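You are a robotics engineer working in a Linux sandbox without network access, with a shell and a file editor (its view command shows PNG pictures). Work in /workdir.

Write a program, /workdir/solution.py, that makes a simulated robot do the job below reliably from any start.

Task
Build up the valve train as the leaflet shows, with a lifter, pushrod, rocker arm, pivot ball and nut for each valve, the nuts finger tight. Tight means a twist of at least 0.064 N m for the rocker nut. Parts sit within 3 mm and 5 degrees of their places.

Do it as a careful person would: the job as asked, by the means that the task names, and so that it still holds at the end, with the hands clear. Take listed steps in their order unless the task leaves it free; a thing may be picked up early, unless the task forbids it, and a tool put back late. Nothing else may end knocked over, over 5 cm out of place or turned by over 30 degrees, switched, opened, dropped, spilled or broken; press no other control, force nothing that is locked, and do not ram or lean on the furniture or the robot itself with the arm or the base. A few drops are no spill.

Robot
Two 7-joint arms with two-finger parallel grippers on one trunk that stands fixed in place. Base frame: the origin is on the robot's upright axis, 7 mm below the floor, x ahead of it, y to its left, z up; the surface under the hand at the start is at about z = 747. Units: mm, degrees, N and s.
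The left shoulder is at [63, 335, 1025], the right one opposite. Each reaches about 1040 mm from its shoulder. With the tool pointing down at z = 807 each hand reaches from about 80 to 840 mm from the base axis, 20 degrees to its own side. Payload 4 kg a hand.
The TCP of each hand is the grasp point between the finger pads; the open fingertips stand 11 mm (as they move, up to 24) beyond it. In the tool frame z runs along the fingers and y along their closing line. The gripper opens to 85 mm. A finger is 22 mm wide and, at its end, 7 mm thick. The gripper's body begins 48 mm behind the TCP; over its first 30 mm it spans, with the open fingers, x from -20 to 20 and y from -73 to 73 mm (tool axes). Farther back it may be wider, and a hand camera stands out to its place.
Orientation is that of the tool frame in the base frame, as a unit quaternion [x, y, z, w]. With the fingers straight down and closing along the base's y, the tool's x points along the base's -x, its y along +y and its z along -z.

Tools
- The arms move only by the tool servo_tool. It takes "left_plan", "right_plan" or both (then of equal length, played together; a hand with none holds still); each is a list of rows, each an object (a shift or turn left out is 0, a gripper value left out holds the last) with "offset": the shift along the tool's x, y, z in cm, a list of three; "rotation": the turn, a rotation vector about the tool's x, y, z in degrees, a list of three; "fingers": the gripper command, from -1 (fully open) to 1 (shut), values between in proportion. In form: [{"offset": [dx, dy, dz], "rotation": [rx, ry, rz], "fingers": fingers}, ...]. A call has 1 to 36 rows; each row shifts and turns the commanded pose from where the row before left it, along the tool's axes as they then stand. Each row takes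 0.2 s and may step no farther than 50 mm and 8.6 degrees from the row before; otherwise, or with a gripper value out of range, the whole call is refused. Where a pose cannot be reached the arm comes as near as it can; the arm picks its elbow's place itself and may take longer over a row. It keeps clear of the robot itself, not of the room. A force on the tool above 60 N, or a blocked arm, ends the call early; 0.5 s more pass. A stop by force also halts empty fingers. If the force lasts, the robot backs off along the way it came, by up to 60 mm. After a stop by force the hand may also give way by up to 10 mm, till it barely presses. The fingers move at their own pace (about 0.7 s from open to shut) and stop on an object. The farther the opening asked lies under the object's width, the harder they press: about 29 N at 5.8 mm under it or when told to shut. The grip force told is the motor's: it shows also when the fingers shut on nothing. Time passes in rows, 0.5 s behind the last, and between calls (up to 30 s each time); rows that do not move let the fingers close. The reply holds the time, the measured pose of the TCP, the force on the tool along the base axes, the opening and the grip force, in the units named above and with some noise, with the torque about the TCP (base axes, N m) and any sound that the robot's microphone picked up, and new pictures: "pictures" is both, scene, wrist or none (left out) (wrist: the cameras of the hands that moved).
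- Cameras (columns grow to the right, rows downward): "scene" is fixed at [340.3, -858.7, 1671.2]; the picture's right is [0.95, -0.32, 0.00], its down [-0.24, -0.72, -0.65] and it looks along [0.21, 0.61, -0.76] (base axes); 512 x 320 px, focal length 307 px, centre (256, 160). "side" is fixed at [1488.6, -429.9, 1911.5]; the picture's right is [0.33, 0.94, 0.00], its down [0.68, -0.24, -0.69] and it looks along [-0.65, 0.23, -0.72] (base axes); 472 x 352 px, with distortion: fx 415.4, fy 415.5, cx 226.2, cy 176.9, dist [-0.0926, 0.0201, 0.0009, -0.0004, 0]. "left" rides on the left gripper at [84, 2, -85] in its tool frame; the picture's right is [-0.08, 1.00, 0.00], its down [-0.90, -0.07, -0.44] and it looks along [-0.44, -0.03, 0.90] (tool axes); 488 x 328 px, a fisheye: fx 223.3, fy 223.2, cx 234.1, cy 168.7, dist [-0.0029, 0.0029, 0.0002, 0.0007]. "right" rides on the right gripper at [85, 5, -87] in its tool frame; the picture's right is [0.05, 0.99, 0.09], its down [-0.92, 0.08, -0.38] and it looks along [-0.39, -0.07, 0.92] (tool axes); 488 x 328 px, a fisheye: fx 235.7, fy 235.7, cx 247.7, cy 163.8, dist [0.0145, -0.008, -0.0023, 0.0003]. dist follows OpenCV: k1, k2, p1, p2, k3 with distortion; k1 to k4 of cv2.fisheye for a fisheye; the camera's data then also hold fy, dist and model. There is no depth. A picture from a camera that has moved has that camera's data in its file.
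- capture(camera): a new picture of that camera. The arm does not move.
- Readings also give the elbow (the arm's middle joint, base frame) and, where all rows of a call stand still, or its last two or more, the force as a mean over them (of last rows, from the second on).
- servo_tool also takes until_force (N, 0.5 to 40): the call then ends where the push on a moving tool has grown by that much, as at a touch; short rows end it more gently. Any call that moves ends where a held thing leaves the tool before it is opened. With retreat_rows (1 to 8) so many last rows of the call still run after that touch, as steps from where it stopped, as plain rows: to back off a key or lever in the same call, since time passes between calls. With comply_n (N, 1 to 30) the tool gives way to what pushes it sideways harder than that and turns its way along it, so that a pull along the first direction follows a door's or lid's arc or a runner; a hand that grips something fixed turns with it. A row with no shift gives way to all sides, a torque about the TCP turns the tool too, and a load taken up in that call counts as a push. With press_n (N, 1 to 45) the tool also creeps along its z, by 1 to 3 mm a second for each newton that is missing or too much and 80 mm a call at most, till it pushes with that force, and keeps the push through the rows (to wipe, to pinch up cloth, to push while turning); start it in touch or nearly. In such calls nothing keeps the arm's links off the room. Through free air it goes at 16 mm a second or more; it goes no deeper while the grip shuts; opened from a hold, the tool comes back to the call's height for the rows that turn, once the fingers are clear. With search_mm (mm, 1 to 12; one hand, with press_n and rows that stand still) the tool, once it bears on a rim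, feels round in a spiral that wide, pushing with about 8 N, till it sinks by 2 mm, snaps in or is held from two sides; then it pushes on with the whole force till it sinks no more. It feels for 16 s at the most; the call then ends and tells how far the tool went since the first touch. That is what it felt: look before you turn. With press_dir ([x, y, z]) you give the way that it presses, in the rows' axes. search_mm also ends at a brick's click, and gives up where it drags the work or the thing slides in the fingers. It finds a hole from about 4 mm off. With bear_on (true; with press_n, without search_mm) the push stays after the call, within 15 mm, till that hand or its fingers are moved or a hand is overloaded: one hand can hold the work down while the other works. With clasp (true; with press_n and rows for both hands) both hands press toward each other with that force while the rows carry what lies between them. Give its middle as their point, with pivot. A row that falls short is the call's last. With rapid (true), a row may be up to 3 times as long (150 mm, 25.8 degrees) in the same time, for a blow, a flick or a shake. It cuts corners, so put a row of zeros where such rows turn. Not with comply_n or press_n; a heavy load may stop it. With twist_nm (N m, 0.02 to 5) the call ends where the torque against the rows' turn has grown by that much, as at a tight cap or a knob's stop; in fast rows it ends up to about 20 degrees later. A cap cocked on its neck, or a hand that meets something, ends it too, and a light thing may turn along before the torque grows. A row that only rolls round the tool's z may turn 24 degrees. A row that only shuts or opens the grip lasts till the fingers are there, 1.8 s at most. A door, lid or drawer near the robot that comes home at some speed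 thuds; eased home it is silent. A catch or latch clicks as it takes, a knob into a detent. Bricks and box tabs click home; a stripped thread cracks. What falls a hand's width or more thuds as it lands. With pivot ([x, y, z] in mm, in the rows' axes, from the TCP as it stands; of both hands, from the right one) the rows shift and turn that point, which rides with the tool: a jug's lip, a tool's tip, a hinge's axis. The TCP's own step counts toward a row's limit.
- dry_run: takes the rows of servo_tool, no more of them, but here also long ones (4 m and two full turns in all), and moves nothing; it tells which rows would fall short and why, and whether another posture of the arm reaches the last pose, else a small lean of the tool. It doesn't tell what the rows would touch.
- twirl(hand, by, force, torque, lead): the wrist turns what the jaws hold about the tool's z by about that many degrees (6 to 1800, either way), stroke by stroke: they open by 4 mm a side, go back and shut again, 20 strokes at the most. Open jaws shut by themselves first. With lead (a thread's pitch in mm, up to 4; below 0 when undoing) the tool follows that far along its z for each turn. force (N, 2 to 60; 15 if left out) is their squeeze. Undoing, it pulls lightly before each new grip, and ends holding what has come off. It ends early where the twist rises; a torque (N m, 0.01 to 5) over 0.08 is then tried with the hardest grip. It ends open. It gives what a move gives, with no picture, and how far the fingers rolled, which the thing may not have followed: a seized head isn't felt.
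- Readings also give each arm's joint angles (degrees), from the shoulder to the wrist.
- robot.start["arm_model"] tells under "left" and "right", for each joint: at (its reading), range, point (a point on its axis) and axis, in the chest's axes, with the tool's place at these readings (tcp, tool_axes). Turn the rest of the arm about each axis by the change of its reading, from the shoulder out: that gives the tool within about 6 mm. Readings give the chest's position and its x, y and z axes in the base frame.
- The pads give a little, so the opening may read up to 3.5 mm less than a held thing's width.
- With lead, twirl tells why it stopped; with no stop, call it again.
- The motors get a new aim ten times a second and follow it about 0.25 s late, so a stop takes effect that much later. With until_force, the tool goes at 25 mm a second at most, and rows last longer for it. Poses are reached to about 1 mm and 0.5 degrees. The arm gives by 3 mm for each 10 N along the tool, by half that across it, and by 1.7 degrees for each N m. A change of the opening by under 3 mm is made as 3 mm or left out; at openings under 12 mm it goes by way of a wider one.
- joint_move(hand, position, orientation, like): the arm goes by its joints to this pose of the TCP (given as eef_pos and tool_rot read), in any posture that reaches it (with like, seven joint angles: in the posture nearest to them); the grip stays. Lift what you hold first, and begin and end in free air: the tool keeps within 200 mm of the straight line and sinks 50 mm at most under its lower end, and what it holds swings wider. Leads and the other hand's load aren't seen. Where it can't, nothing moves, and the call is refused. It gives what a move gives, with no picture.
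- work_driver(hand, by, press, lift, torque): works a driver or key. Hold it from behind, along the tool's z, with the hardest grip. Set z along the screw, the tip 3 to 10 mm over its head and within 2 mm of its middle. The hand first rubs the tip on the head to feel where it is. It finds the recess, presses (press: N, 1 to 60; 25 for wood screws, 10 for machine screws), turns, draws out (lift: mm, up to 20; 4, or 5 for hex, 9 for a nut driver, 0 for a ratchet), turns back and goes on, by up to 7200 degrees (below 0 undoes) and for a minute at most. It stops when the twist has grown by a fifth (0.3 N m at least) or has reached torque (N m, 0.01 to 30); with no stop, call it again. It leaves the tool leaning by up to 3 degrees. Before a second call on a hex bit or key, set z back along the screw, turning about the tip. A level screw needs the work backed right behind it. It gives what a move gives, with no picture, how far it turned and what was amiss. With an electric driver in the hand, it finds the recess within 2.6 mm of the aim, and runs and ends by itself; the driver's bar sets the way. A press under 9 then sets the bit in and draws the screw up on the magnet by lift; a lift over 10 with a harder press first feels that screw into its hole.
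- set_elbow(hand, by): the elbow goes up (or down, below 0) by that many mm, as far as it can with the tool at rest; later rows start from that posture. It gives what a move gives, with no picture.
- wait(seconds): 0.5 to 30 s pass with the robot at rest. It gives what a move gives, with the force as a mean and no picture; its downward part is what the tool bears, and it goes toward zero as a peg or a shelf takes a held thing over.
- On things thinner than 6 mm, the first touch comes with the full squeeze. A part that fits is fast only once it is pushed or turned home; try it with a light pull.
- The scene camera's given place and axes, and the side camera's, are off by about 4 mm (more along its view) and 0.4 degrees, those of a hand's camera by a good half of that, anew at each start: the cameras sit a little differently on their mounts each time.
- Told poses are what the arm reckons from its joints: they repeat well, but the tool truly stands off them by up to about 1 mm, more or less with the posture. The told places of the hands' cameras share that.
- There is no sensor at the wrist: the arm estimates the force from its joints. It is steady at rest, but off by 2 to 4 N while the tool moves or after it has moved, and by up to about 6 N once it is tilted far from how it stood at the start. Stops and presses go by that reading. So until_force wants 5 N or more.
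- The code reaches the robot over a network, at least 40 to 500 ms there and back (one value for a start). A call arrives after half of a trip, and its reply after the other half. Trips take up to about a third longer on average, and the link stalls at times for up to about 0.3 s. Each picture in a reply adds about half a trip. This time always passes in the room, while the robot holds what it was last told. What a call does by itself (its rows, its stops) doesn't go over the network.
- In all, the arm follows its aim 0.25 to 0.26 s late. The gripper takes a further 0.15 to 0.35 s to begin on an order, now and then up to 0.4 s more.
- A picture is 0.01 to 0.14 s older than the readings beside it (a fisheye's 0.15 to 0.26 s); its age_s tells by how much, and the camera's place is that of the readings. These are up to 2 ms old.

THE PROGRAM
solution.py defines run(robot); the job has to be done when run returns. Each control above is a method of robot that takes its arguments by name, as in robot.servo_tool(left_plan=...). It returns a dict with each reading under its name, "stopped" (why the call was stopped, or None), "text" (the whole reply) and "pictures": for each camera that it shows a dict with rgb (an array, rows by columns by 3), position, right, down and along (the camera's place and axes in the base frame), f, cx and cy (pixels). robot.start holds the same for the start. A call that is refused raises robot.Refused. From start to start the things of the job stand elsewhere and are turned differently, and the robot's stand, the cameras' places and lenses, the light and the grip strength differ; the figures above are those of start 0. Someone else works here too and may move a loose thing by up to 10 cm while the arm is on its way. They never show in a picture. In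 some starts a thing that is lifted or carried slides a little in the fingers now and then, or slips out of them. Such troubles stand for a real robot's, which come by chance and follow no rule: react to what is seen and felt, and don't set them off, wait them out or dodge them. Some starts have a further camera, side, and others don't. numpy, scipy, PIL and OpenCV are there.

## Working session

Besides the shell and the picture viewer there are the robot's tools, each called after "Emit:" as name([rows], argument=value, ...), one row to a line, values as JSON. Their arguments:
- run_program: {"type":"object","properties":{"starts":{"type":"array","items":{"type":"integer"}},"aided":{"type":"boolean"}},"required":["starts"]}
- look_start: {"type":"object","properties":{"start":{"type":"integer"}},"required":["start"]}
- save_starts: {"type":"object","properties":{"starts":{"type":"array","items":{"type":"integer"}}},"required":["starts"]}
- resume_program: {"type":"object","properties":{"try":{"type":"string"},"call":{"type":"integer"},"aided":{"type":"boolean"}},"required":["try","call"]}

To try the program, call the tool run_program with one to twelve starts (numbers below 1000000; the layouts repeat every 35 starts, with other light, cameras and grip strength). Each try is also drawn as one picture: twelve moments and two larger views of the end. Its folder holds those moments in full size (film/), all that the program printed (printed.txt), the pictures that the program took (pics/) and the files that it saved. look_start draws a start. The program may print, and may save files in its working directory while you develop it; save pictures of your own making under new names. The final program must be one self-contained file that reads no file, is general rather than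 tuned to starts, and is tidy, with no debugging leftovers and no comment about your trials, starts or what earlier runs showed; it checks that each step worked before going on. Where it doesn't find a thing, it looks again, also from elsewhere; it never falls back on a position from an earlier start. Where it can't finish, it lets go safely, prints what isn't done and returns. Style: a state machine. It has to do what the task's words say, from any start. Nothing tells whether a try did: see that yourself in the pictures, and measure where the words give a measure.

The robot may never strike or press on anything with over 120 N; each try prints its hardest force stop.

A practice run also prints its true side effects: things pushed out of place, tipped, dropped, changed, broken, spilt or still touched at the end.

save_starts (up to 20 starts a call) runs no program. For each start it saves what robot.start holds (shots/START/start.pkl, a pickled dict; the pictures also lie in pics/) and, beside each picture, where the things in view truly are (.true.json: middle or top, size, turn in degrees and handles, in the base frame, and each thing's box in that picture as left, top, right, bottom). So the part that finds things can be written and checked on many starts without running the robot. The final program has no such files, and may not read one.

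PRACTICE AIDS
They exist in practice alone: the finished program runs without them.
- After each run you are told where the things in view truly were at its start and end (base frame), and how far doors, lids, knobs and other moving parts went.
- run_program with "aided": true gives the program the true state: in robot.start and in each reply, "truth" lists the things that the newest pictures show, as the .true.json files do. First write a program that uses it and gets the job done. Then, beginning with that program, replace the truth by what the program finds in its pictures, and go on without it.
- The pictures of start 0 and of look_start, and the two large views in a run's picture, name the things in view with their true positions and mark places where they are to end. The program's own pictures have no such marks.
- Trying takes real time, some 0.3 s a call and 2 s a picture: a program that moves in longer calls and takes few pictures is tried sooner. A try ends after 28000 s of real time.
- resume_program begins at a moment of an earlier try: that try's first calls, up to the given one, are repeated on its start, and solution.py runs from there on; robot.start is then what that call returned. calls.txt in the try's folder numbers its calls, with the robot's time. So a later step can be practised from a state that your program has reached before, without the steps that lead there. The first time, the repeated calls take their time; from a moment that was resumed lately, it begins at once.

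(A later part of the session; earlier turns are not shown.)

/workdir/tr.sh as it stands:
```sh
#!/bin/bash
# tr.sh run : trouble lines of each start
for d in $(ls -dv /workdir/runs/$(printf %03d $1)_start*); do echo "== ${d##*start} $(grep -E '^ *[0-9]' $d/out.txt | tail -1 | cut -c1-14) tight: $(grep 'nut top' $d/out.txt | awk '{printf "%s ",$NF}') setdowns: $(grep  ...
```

Emit:
run_program(starts=[39,41,47,52,53,54,55,56,57,58], aided=true)

```text
start 39: the program ran to its end; ended at 2730 s after 853 calls; force stops 0; side effects: none; picture: runs/028_start39/film.png
truly, at the start (base frame, mm): hydraulic lifter middle [568.0, 161.0, 773.0], turned 117.0 degrees; pushrod middle [477.0, 324.0, 829.0], turned -95.0 degrees; pressed rocker arm middle [644.0, -316.0, 756.0], turned -38.0 degrees; pivot ball middle [355.0, -267.0, 763.0], turned -15.0 degrees; hydraulic lifter middle [517.0, 231.0, 773.0], turned -21.0 degrees; pushrod middle [473.0, 273.0, 829.0], turned -95.0 degrees; pressed rocker arm middle [362.0, -409.0, 767.0], turned -59.0 degrees; pivot ball middle [590.0, -143.0, 753.0], turned 34.0 degrees; hydraulic lifter middle [281.0, -84.0, 773.0], turned -22.0 degrees; pushrod middle [469.0, 221.0, 829.0], turned -95.0 degrees; pressed rocker arm middle [462.0, -507.0, 756.0], turned 98.0 degrees; pivot ball middle [326.0, -146.0, 753.0], turned 7.0 degrees; hydraulic lifter middle [248.0, 122.0, 773.0], turned 11.0 degrees; pushrod middle [464.0, 170.0, 829.0], turned -95.0 degrees; pressed rocker arm middle [280.0, -318.0, 756.0], turned -101.0 degrees; pivot ball middle [569.0, -403.0, 763.0], turned -3.0 degrees
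truly, at the end (base frame, mm): hydraulic lifter middle [407.0, -90.0, 802.0], turned -157.0 degrees; pushrod middle [422.0, 24.0, 889.0], turned 122.0 degrees; pressed rocker arm middle [475.0, -88.0, 960.0], turned -88.0 degrees; pivot ball middle [466.0, -29.0, 959.0], turned 138.0 degrees; hydraulic lifter middle [408.0, -143.0, 802.0], turned -145.0 degrees; pushrod middle [425.0, -90.0, 889.0], turned 73.0 degrees; pressed rocker arm middle [475.0, -141.0, 960.0], turned -88.0 degrees; hydraulic lifter middle [403.0, 23.0, 802.0], turned -8.0 degrees; pushrod middle [427.0, -143.0, 889.0], turned 142.0 degrees; pressed rocker arm middle [471.0, 25.0, 960.0], turned -88.0 degrees; pivot ball middle [470.0, -141.0, 959.0], turned 60.0 degrees; hydraulic lifter middle [405.0, -31.0, 802.0], turned -158.0 degrees; pushrod middle [423.0, -30.0, 889.0], turned 86.0 degrees; pressed rocker arm middle [472.0, -29.0, 960.0], turned -88.0 degrees; pivot ball middle [465.0, 25.0, 959.0], turned 134.0 degrees; rocker nut middle [465.0, 25.0, 978.0], turned -82.0 degrees

start 41: the program ran to its end; ended at 3017 s after 960 calls; force stops 0; side effects: none; picture: runs/028_start41/film.png
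truly, at the start (base frame, mm): hydraulic lifter middle [574.0, 667.0, 765.0], turned 79.0 degrees; pushrod middle [502.0, 633.0, 823.0], turned -82.0 degrees; pressed rocker arm middle [331.0, 186.0, 748.0], turned -159.0 degrees; pivot ball middle [543.0, 83.0, 744.0], turned -83.0 degrees; hydraulic lifter middle [336.0, 304.0, 765.0], turned -127.0 degrees; pushrod middle [509.0, 581.0, 823.0], turned -82.0 degrees; pressed rocker arm middle [687.0, -26.0, 748.0], turned 123.0 degrees; pivot ball middle [356.0, -190.0, 744.0], turned 84.0 degrees; hydraulic lifter middle [456.0, 384.0, 773.0], turned 76.0 degrees; pushrod middle [515.0, 528.0, 823.0], turned -82.0 degrees; pressed rocker arm middle [528.0, -199.0, 748.0], turned 55.0 degrees; pivot ball middle [688.0, 264.0, 744.0], turned -90.0 degrees; hydraulic lifter middle [296.0, 656.0, 765.0], turned -95.0 degrees; pushrod middle [522.0, 476.0, 823.0], turned -82.0 degrees; pressed rocker arm middle [413.0, 122.0, 755.0], turned -123.0 degrees; pivot ball middle [675.0, 190.0, 744.0], turned -130.0 degrees
truly, at the end (base frame, mm): hydraulic lifter middle [452.0, 167.0, 794.0], turned -179.0 degrees; pushrod middle [471.0, 169.0, 884.0], turned -56.0 degrees; pressed rocker arm middle [516.0, 227.0, 957.0], turned -86.0 degrees; pivot ball middle [501.0, 343.0, 957.0], turned 0.0 degrees; hydraulic lifter middle [442.0, 283.0, 794.0], turned 33.0 degrees; pushrod middle [466.0, 223.0, 885.0], turned 99.0 degrees; pressed rocker arm middle [506.0, 344.0, 957.0], turned -85.0 degrees; pivot ball middle [506.0, 288.0, 956.0], turned 171.0 degrees; hydraulic lifter middle [438.0, 338.0, 794.0], turned 89.0 degrees; pushrod middle [461.0, 285.0, 884.0], turned -169.0 degrees; pressed rocker arm middle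 [522.0, 173.0, 957.0], turned -86.0 degrees; pivot ball middle [515.0, 172.0, 956.0], turned -106.0 degrees; hydraulic lifter middle [447.0, 222.0, 794.0], turned 37.0 degrees; pushrod middle [457.0, 340.0, 885.0], turned 109.0 degrees; pressed rocker arm middle [512.0, 289.0, 957.0], turned -85.0 degrees; pivot ball middle [510.0, 227.0, 957.0], turned -132.0 degrees

start 47: the program ran to its end; ended at 2898 s after 970 calls; force stops 0; side effects: none; picture: runs/028_start47/film.png
truly, at the start (base frame, mm): hydraulic lifter middle [589.0, -219.0, 775.0], turned 10.0 degrees; pushrod middle [562.0, -26.0, 822.0], turned -100.0 degrees; pressed rocker arm middle [681.0, -428.0, 751.0], turned 177.0 degrees; pivot ball middle [391.0, -243.0, 748.0], turned -35.0 degrees; hydraulic lifter middle [480.0, 58.0, 767.0], turned -151.0 degrees; pushrod middle [553.0, -75.0, 822.0], turned -100.0 degrees; pressed rocker arm middle [712.0, -761.0, 751.0], turned -134.0 degrees; pivot ball middle [503.0, -584.0, 758.0], turned -162.0 degrees; hydraulic lifter middle [356.0, -126.0, 767.0], turned -56.0 degrees; pushrod middle [545.0, -124.0, 822.0], turned -100.0 degrees; pressed rocker arm middle [619.0, -599.0, 761.0], turned 96.0 degrees; pivot ball middle [419.0, -729.0, 758.0], turned -134.0 degrees; hydraulic lifter middle [630.0, -129.0, 767.0], turned 66.0 degrees; pushrod middle [536.0, -174.0, 822.0], turned -100.0 degrees; pressed rocker arm middle [384.0, -606.0, 752.0], turned 128.0 degrees; pivot ball middle [430.0, -631.0, 758.0], turned 55.0 degrees
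truly, at the end (base frame, mm): hydraulic lifter middle [480.0, -337.0, 795.0], turned 161.0 degrees; pushrod middle [498.0, -336.0, 880.0], turned -41.0 degrees; pressed rocker arm middle [544.0, -284.0, 949.0], turned -89.0 degrees; pivot ball middle [541.0, -393.0, 948.0], turned -112.0 degrees; hydraulic lifter middle [481.0, -394.0, 795.0], turned -81.0 degrees; pushrod middle [499.0, -394.0, 880.0], turned -167.0 degrees; pressed rocker arm middle [546.0, -445.0, 949.0], turned -89.0 degrees; pivot ball middle [541.0, -445.0, 948.0], turned -68.0 degrees; hydraulic lifter middle [480.0, -285.0, 795.0], turned 93.0 degrees; pushrod middle [499.0, -446.0, 880.0], turned -62.0 degrees; pressed rocker arm middle [546.0, -335.0, 949.0], turned -90.0 degrees; pivot ball middle [540.0, -336.0, 948.0], turned 9.0 degrees; hydraulic lifter middle [481.0, -446.0, 795.0], turned -176.0 degrees; pushrod middle [497.0, -284.0, 880.0], turned 34.0 degrees; pressed rocker arm middle [546.0, -394.0, 949.0], turned -89.0 degrees; pivot ball middle [540.0, -284.0, 948.0], turned 97.0 degrees

start 52: the program ran to its end; ended at 2541 s after 776 calls; force stops 0; side effects: none; picture: runs/028_start52/film.png
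truly, at the start (base frame, mm): hydraulic lifter middle [316.0, 3.0, 761.0], turned 59.0 degrees; pushrod middle [445.0, 296.0, 819.0], turned -91.0 degrees; pressed rocker arm middle [495.0, -194.0, 752.0], turned 88.0 degrees; pivot ball middle [320.0, -53.0, 740.0], turned -141.0 degrees; hydraulic lifter middle [472.0, 281.0, 771.0], turned -126.0 degrees; pushrod middle [444.0, 243.0, 819.0], turned -91.0 degrees; pressed rocker arm middle [278.0, -232.0, 743.0], turned -168.0 degrees; pivot ball middle [476.0, -400.0, 750.0], turned -29.0 degrees; hydraulic lifter middle [519.0, 231.0, 761.0], turned 173.0 degrees; pushrod middle [443.0, 189.0, 819.0], turned -91.0 degrees; pressed rocker arm middle [290.0, -123.0, 743.0], turned -40.0 degrees; pivot ball middle [623.0, -85.0, 740.0], turned -38.0 degrees; hydraulic lifter middle [327.0, 311.0, 771.0], turned -159.0 degrees; pushrod middle [441.0, 136.0, 819.0], turned -91.0 degrees; pressed rocker arm middle [473.0, -510.0, 743.0], turned 141.0 degrees; pivot ball middle [318.0, -368.0, 743.0], turned 135.0 degrees
truly, at the end (base frame, mm): hydraulic lifter middle [422.0, 34.0, 790.0], turned -30.0 degrees; pushrod middle [437.0, -138.0, 881.0], turned 106.0 degrees; pressed rocker arm middle [491.0, -23.0, 954.0], turned -89.0 degrees; hydraulic lifter middle [419.0, -83.0, 790.0], turned 55.0 degrees; pushrod middle [438.0, -83.0, 881.0], turned 105.0 degrees; pressed rocker arm middle [489.0, -84.0, 954.0], turned -91.0 degrees; pivot ball middle [481.0, -140.0, 954.0], turned -115.0 degrees; hydraulic lifter middle [421.0, -21.0, 790.0], turned 77.0 degrees; pushrod middle [440.0, -21.0, 881.0], turned 149.0 degrees; pressed rocker arm middle [492.0, 32.0, 954.0], turned -90.0 degrees; pivot ball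 middle [483.0, -84.0, 954.0], turned -89.0 degrees; hydraulic lifter middle [418.0, -138.0, 790.0], turned 85.0 degrees; pushrod middle [441.0, 34.0, 881.0], turned 119.0 degrees; pressed rocker arm middle [488.0, -140.0, 954.0], turned -91.0 degrees; pivot ball middle [486.0, 33.0, 954.0], turned -38.0 degrees; rocker nut middle [486.0, 33.0, 973.0], turned -31.0 degrees

start 53: the program ran to its end; ended at 2510 s after 818 calls; force stops 0; side effects: none; picture: runs/028_start53/film.png
truly, at the start (base frame, mm): hydraulic lifter middle [476.0, 178.0, 773.0], turned 152.0 degrees; pushrod middle [550.0, 376.0, 831.0], turned -103.0 degrees; pressed rocker arm middle [418.0, -345.0, 766.0], turned 45.0 degrees; pivot ball middle [486.0, 128.0, 760.0], turned 150.0 degrees; hydraulic lifter middle [316.0, 315.0, 773.0], turned 92.0 degrees; pushrod middle [537.0, 324.0, 831.0], turned -103.0 degrees; pressed rocker arm middle [475.0, -248.0, 766.0], turned -127.0 degrees; pivot ball middle [401.0, 48.0, 756.0], turned 88.0 degrees; hydraulic lifter middle [520.0, 396.0, 783.0], turned 88.0 degrees; pushrod middle [525.0, 272.0, 831.0], turned -103.0 degrees; pressed rocker arm middle [543.0, -177.0, 766.0], turned 33.0 degrees; pivot ball middle [600.0, -273.0, 762.0], turned 15.0 degrees; hydraulic lifter middle [546.0, 173.0, 773.0], turned 82.0 degrees; pushrod middle [513.0, 221.0, 831.0], turned -103.0 degrees; pressed rocker arm middle [629.0, -325.0, 766.0], turned -82.0 degrees; pivot ball middle [660.0, -460.0, 752.0], turned 24.0 degrees
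truly, at the end (base frame, mm): hydraulic lifter middle [449.0, 72.0, 802.0], turned 135.0 degrees; pushrod middle [482.0, -98.0, 893.0], turned -66.0 degrees; pressed rocker arm middle [522.0, 23.0, 965.0], turned -85.0 degrees; hydraulic lifter middle [458.0, -44.0, 802.0], turned -19.0 degrees; pushrod middle [477.0, -42.0, 893.0], turned 74.0 degrees; pressed rocker arm middle [527.0, -39.0, 965.0], turned -88.0 degrees; pivot ball middle [517.0, 23.0, 965.0], turned -123.0 degrees; hydraulic lifter middle [463.0, -99.0, 802.0], turned 150.0 degrees; pushrod middle [472.0, 19.0, 893.0], turned 128.0 degrees; pressed rocker arm middle [518.0, 78.0, 965.0], turned -85.0 degrees; pivot ball middle [526.0, -94.0, 965.0], turned 3.0 degrees; hydraulic lifter middle [453.0, 17.0, 802.0], turned 27.0 degrees; pushrod middle [467.0, 74.0, 893.0], turned 91.0 degrees; pressed rocker arm middle [533.0, -94.0, 965.0], turned -90.0 degrees; pivot ball middle [522.0, -39.0, 965.0], turned 155.0 degrees; rocker nut middle [512.0, 77.0, 984.0], turned 113.0 degrees

start 54: the program ran to its end; ended at 3036 s after 1063 calls; force stops 0; side effects: none; picture: runs/028_start54/film.png
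truly, at the start (base frame, mm): hydraulic lifter middle [397.0, 119.0, 771.0], turned 53.0 degrees; pushrod middle [572.0, 470.0, 822.0], turned -84.0 degrees; pressed rocker arm middle [541.0, -355.0, 756.0], turned 68.0 degrees; pivot ball middle [324.0, 69.0, 753.0], turned 73.0 degrees; hydraulic lifter middle [384.0, 308.0, 771.0], turned 134.0 degrees; pushrod middle [577.0, 424.0, 822.0], turned -84.0 degrees; pressed rocker arm middle [322.0, -290.0, 756.0], turned -120.0 degrees; pivot ball middle [372.0, 72.0, 753.0], turned -90.0 degrees; hydraulic lifter middle [699.0, 95.0, 771.0], turned -19.0 degrees; pushrod middle [582.0, 378.0, 822.0], turned -84.0 degrees; pressed rocker arm middle [493.0, -144.0, 766.0], turned 38.0 degrees; pivot ball middle [515.0, -63.0, 753.0], turned -175.0 degrees; hydraulic lifter middle [405.0, 414.0, 771.0], turned 56.0 degrees; pushrod middle [587.0, 331.0, 822.0], turned -84.0 degrees; pressed rocker arm middle [637.0, -240.0, 756.0], turned 121.0 degrees; pivot ball middle [559.0, -37.0, 760.0], turned -153.0 degrees
truly, at the end (base frame, mm): hydraulic lifter middle [482.0, 79.0, 797.0], turned 49.0 degrees; pushrod middle [494.0, 29.0, 877.0], turned 82.0 degrees; pressed rocker arm middle [542.0, 73.0, 941.0], turned -95.0 degrees; pivot ball middle [538.0, 73.0, 940.0], turned 61.0 degrees; hydraulic lifter middle [478.0, 30.0, 797.0], turned 7.0 degrees; pushrod middle [499.0, 77.0, 877.0], turned 84.0 degrees; pressed rocker arm middle [537.0, 25.0, 941.0], turned -95.0 degrees; pivot ball middle [533.0, 25.0, 940.0], turned -92.0 degrees; hydraulic lifter middle [492.0, 181.0, 797.0], turned -149.0 degrees; pushrod middle [504.0, 131.0, 877.0], turned -105.0 degrees; pressed rocker arm middle [553.0,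 176.0, 941.0], turned -95.0 degrees; pivot ball middle [543.0, 127.0, 940.0], turned 96.0 degrees; hydraulic lifter middle [487.0, 133.0, 797.0], turned -138.0 degrees; pushrod middle [508.0, 179.0, 877.0], turned -101.0 degrees; pressed rocker arm middle [548.0, 127.0, 941.0], turned -95.0 degrees; pivot ball middle [548.0, 175.0, 940.0], turned 124.0 degrees

start 55: the program ran to its end; ended at 2220 s after 737 calls; force stops 0; side effects: none; picture: runs/028_start55/film.png
truly, at the start (base frame, mm): hydraulic lifter middle [378.0, 421.0, 773.0], turned -119.0 degrees; pushrod middle [476.0, 307.0, 826.0], turned -72.0 degrees; pressed rocker arm middle [314.0, -224.0, 758.0], turned -31.0 degrees; pivot ball middle [412.0, -258.0, 764.0], turned -153.0 degrees; hydraulic lifter middle [363.0, -27.0, 773.0], turned 47.0 degrees; pushrod middle [492.0, 260.0, 826.0], turned -72.0 degrees; pressed rocker arm middle [309.0, -495.0, 758.0], turned 139.0 degrees; pivot ball middle [293.0, -301.0, 754.0], turned -154.0 degrees; hydraulic lifter middle [484.0, 409.0, 773.0], turned -131.0 degrees; pushrod middle [507.0, 214.0, 826.0], turned -72.0 degrees; pressed rocker arm middle [658.0, -204.0, 758.0], turned 61.0 degrees; hydraulic lifter middle [315.0, -151.0, 773.0], turned 65.0 degrees; pushrod middle [522.0, 168.0, 826.0], turned -72.0 degrees; pressed rocker arm middle [451.0, -504.0, 758.0], turned -66.0 degrees; pivot ball middle [528.0, -397.0, 764.0], turned -169.0 degrees; rocker nut middle [285.0, -71.0, 757.0], turned -169.0 degrees
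truly, at the end (base frame, mm): hydraulic lifter middle [436.0, -138.0, 800.0], turned 153.0 degrees; pushrod middle [454.0, -139.0, 883.0], turned -116.0 degrees; pressed rocker arm middle [505.0, -93.0, 950.0], turned -95.0 degrees; pivot ball middle [504.0, -36.0, 949.0], turned -48.0 degrees; hydraulic lifter middle [450.0, 19.0, 800.0], turned 29.0 degrees; pushrod middle [458.0, -89.0, 883.0], turned -106.0 degrees; pressed rocker arm middle [508.0, -38.0, 950.0], turned -95.0 degrees; pivot ball middle [499.0, -93.0, 949.0], turned -149.0 degrees; hydraulic lifter middle [441.0, -88.0, 800.0], turned -37.0 degrees; pushrod middle [463.0, -33.0, 883.0], turned -101.0 degrees; pressed rocker arm middle [514.0, 13.0, 950.0], turned -95.0 degrees; hydraulic lifter middle [446.0, -31.0, 800.0], turned 53.0 degrees; pushrod middle [468.0, 18.0, 883.0], turned -106.0 degrees; pressed rocker arm middle [500.0, -143.0, 950.0], turned -95.0 degrees; pivot ball middle [494.0, -143.0, 949.0], turned 60.0 degrees; rocker nut middle [504.0, -37.0, 967.0], turned 89.0 degrees

start 56: the program ran to its end; ended at 2267 s after 756 calls; force stops 0; side effects: none; picture: runs/028_start56/film.png
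truly, at the start (base frame, mm): hydraulic lifter middle [495.0, -3.0, 780.0], turned -177.0 degrees; pushrod middle [396.0, 219.0, 827.0], turned -94.0 degrees; pressed rocker arm middle [299.0, -487.0, 765.0], turned 84.0 degrees; pivot ball middle [673.0, -442.0, 752.0], turned -176.0 degrees; hydraulic lifter middle [568.0, 165.0, 771.0], turned -131.0 degrees; pushrod middle [392.0, 168.0, 827.0], turned -94.0 degrees; pressed rocker arm middle [480.0, -301.0, 763.0], turned 124.0 degrees; pivot ball middle [398.0, -13.0, 760.0], turned -57.0 degrees; hydraulic lifter middle [629.0, -117.0, 771.0], turned -168.0 degrees; pushrod middle [389.0, 118.0, 827.0], turned -94.0 degrees; pressed rocker arm middle [477.0, -589.0, 755.0], turned -112.0 degrees; pivot ball middle [308.0, -163.0, 752.0], turned 127.0 degrees; hydraulic lifter middle [558.0, 105.0, 771.0], turned 4.0 degrees; pushrod middle [385.0, 68.0, 827.0], turned -94.0 degrees; pressed rocker arm middle [315.0, -562.0, 765.0], turned -28.0 degrees; pivot ball middle [333.0, -284.0, 752.0], turned -152.0 degrees
truly, at the end (base frame, mm): hydraulic lifter middle [414.0, -66.0, 800.0], turned -90.0 degrees; pushrod middle [426.0, -177.0, 886.0], turned 106.0 degrees; pressed rocker arm middle [480.0, -69.0, 955.0], turned -93.0 degrees; pivot ball middle [465.0, -232.0, 954.0], turned 59.0 degrees; hydraulic lifter middle [404.0, -229.0, 800.0], turned -84.0 degrees; pushrod middle [429.0, -119.0, 886.0], turned 82.0 degrees; pressed rocker arm middle [477.0, -122.0, 955.0], turned -93.0 degrees; pivot ball middle [475.0, -69.0, 954.0], turned -165.0 degrees; hydraulic lifter middle [411.0, -118.0, 800.0], turned -91.0 degrees; pushrod middle [432.0, -67.0, 886.0], turned 118.0 degrees; pressed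 rocker arm middle [471.0, -232.0, 955.0], turned -93.0 degrees; pivot ball middle [472.0, -122.0, 954.0], turned 64.0 degrees; hydraulic lifter middle [408.0, -176.0, 800.0], turned -59.0 degrees; pushrod middle [423.0, -230.0, 886.0], turned 59.0 degrees; pressed rocker arm middle [475.0, -180.0, 955.0], turned -93.0 degrees; pivot ball middle [468.0, -180.0, 955.0], turned 130.0 degrees

start 57: the program ran to its end; ended at 2946 s after 1111 calls; force stops 0; side effects: none; picture: runs/028_start57/film.png
truly, at the start (base frame, mm): hydraulic lifter middle [567.0, 39.0, 770.0], turned 121.0 degrees; pushrod middle [471.0, 180.0, 823.0], turned -93.0 degrees; pressed rocker arm middle [761.0, -533.0, 754.0], turned 153.0 degrees; pivot ball middle [435.0, -530.0, 751.0], turned 178.0 degrees; hydraulic lifter middle [612.0, 180.0, 770.0], turned 175.0 degrees; pushrod middle [468.0, 132.0, 823.0], turned -93.0 degrees; pressed rocker arm middle [812.0, -411.0, 754.0], turned -79.0 degrees; pivot ball middle [351.0, -205.0, 751.0], turned 128.0 degrees; hydraulic lifter middle [494.0, 250.0, 770.0], turned 12.0 degrees; pushrod middle [466.0, 84.0, 823.0], turned -93.0 degrees; pressed rocker arm middle [421.0, -196.0, 754.0], turned 10.0 degrees; pivot ball middle [516.0, -307.0, 759.0], turned 1.0 degrees; hydraulic lifter middle [640.0, 22.0, 770.0], turned 22.0 degrees; pushrod middle [464.0, 36.0, 823.0], turned -93.0 degrees; pressed rocker arm middle [578.0, -352.0, 764.0], turned -50.0 degrees; pivot ball middle [384.0, -376.0, 751.0], turned 167.0 degrees
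truly, at the end (base frame, mm): hydraulic lifter middle [503.0, -150.0, 797.0], turned -95.0 degrees; pushrod middle [517.0, -100.0, 879.0], turned 149.0 degrees; pressed rocker arm middle [571.0, -253.0, 944.0], turned -87.0 degrees; pivot ball middle [565.0, -253.0, 944.0], turned 156.0 degrees; hydraulic lifter middle [500.0, -101.0, 797.0], turned -86.0 degrees; pushrod middle [525.0, -255.0, 879.0], turned -102.0 degrees; pressed rocker arm middle [569.0, -202.0, 944.0], turned -87.0 degrees; pivot ball middle [557.0, -98.0, 944.0], turned 126.0 degrees; hydraulic lifter middle [505.0, -206.0, 797.0], turned -80.0 degrees; pushrod middle [520.0, -149.0, 879.0], turned 85.0 degrees; pressed rocker arm middle [562.0, -97.0, 944.0], turned -87.0 degrees; pivot ball middle [560.0, -147.0, 944.0], turned 103.0 degrees; hydraulic lifter middle [508.0, -256.0, 797.0], turned 131.0 degrees; pushrod middle [523.0, -205.0, 879.0], turned -98.0 degrees; pressed rocker arm middle [565.0, -147.0, 944.0], turned -87.0 degrees; pivot ball middle [562.0, -203.0, 944.0], turned 120.0 degrees

start 58: the program ran to its end; ended at 3753 s after 1491 calls; force stops 0; side effects: none; picture: runs/028_start58/film.png
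truly, at the start (base frame, mm): hydraulic lifter middle [687.0, 170.0, 755.0], turned 100.0 degrees; pushrod middle [645.0, 115.0, 808.0], turned -80.0 degrees; pressed rocker arm middle [738.0, -334.0, 740.0], turned 7.0 degrees; pivot ball middle [402.0, -453.0, 736.0], turned -83.0 degrees; hydraulic lifter middle [540.0, 106.0, 765.0], turned -92.0 degrees; pushrod middle [653.0, 68.0, 808.0], turned -80.0 degrees; pressed rocker arm middle [718.0, -430.0, 740.0], turned 100.0 degrees; pivot ball middle [445.0, -363.0, 736.0], turned 21.0 degrees; hydraulic lifter middle [499.0, -12.0, 755.0], turned 82.0 degrees; pushrod middle [661.0, 21.0, 808.0], turned -80.0 degrees; pressed rocker arm middle [519.0, -365.0, 746.0], turned -51.0 degrees; pivot ball middle [574.0, -661.0, 736.0], turned 158.0 degrees; hydraulic lifter middle [435.0, 68.0, 755.0], turned 176.0 degrees; pushrod middle [670.0, -26.0, 808.0], turned -80.0 degrees; pressed rocker arm middle [753.0, -547.0, 740.0], turned 6.0 degrees; pivot ball middle [650.0, -680.0, 736.0], turned -6.0 degrees
truly, at the end (base frame, mm): hydraulic lifter middle [540.0, -139.0, 782.0], turned -111.0 degrees; pushrod middle [558.0, -140.0, 864.0], turned -166.0 degrees; pressed rocker arm middle [601.0, -194.0, 930.0], turned -94.0 degrees; pivot ball middle [590.0, -248.0, 929.0], turned -33.0 degrees; hydraulic lifter middle [533.0, -245.0, 782.0], turned -111.0 degrees; pushrod middle [547.0, -296.0, 864.0], turned -133.0 degrees; pressed rocker arm middle [603.0, -144.0, 930.0], turned -94.0 degrees; pivot ball middle [594.0, -193.0, 929.0], turned 64.0 degrees; hydraulic lifter middle [529.0, -294.0, 782.0], turned 125.0 degrees; pushrod middle [550.0, -246.0, 864.0], turned -90.0 degrees; pressed rocker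 arm middle [595.0, -249.0, 930.0], turned -95.0 degrees; pivot ball middle [598.0, -143.0, 929.0], turned 29.0 degrees; hydraulic lifter middle [537.0, -189.0, 782.0], turned -22.0 degrees; pushrod middle [554.0, -190.0, 864.0], turned -90.0 degrees; pressed rocker arm middle [591.0, -299.0, 930.0], turned -94.0 degrees; pivot ball middle [587.0, -299.0, 929.0], turned 126.0 degrees
```

```bash
cd /workdir && python ok.py 28; ./tr.sh 28 130 | head -120; wc -l src/*
```

```text
39 worst 1.1 OK slips
41 worst 1.6 OK slips 265:[ 26 265 200] 683:[-119  492   94]
47 worst 1.4 OK slips 277:[-12 189 377]
52 worst 1.3 OK slips 710:[-16  42 278]
53 worst 1.9 OK slips
54 worst 1.4 OK slips 72:[-169  312  103] 296:[150  13 342]
55 worst 2.2 OK slips
56 worst 1.7 OK slips
57 worst 1.7 OK slips 201:[-66 359 181] 344:[-48 160 169] 838:[  98 -254  126]
58 worst 1.4 OK slips 71:[ 67 399 136] 266:[-176  274  126] 455:[  1 280 192] 709:[ -66 -156  160] 858:[  27 -120  237] 958:[ -97 -191   60] 1305:[  53 -378  215]
== 39  849 2721 168  tight: -0.2 -0.4 -0.3 -0.2  setdowns: 0
== 41  957 3011 119  tight: -0.9 -0.9 -1.1 -0.8  setdowns: 1
   264 PICK: the left hand fell short: stopped in row 5 (left hand): the held thing left the tool; the commanded pose is now the measured
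   682 FIT: the left hand fell short: stopped in row 6 (left hand): the held thing left the tool; the commanded pose is now the measured 
== 47  968 2893 197  tight: -0.8 -0.7 -0.7 -0.7  setdowns: 1
   275 FIT: the right hand fell short: stopped (right hand): the held thing left the tool; the commanded pose is now the measured one
== 52  772 2530 100  tight: -0.6 -0.8 -0.5 -0.5  setdowns: 1
   709 TIGHTEN: the right hand fell short: stopped in row 5 (right hand): the held thing left the tool; the commanded pose is now the mea
== 53  814 2501 121  tight: -0.3 -0.4 -0.6 -0.9 -0.9  setdowns: 2
   800 TIGHTEN: the nut is not down and tight
== 54 1059 3028 164  tight: -1.0 -0.7 -0.6 -0.9  setdowns: 1
   71 FIT: the left hand fell short: stopped in row 2 (left hand): the held thing left the tool; the commanded pose is now the measured 
   293 FIT: the right hand fell short: stopped (right hand): the held thing left the tool; the commanded pose is now the measured one
== 55  733 2211  79  tight: -1.0 -0.8 -0.7 -0.8  setdowns: 0
== 56  753 2260  93  tight: -0.4 -0.6 -0.5 -0.6  setdowns: 0
== 57 1107 2939 133  tight: -0.2 -0.1 -0.2 -0.2  setdowns: 1
   200 PICK: the left hand fell short: stopped in row 5 (left hand): the held thing left the tool; the commanded pose is now the measured
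   340 FIT: the right hand fell short: stopped in row 2 (right hand): the held thing left the tool; the commanded pose is now the measure
   837 FIT: the right hand fell short: stopped in row 4 (right hand): the held thing left the tool; the commanded pose is now the measure
== 58 1487 3746 252  tight: -0.6 -0.8 -0.7 -0.4  setdowns: 0
   70 FIT: the left hand fell short: stopped in row 3 (left hand): the held thing left the tool; the commanded pose is now the measured 
   265 FIT: the right hand fell short: stopped in row 3 (right hand): the held thing left the tool; the commanded pose is now the measure
   453 FIT: the right hand fell short: stopped (right hand): the held thing left the tool; the commanded pose is now the measured one
   708 FIT: the right hand fell short: stopped in row 6 (right hand): the held thing left the tool; the commanded pose is now the measure
   853 FIT: the right hand fell short: stopped (right hand): the held thing left the tool; the commanded pose is now the measured one
   956 FIT: the right hand fell short: stopped (right hand): the held thing left the tool; the commanded pose is now the measured one
   1304 FIT: the right hand fell short: stopped in row 8 (right hand): the held thing left the tool; the commanded pose is now the measure
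   195 src/a_geometry.py
   110 src/b_shapes.py
   267 src/c_vision.py
   223 src/d_arm.py
   148 src/e_ground.py
   137 src/f_parts.py
   333 src/g_finding.py
   183 src/h_bench.py
   245 src/i_planning.py
   421 src/j_steps.py
   297 src/k_job.py
  2559 total
```

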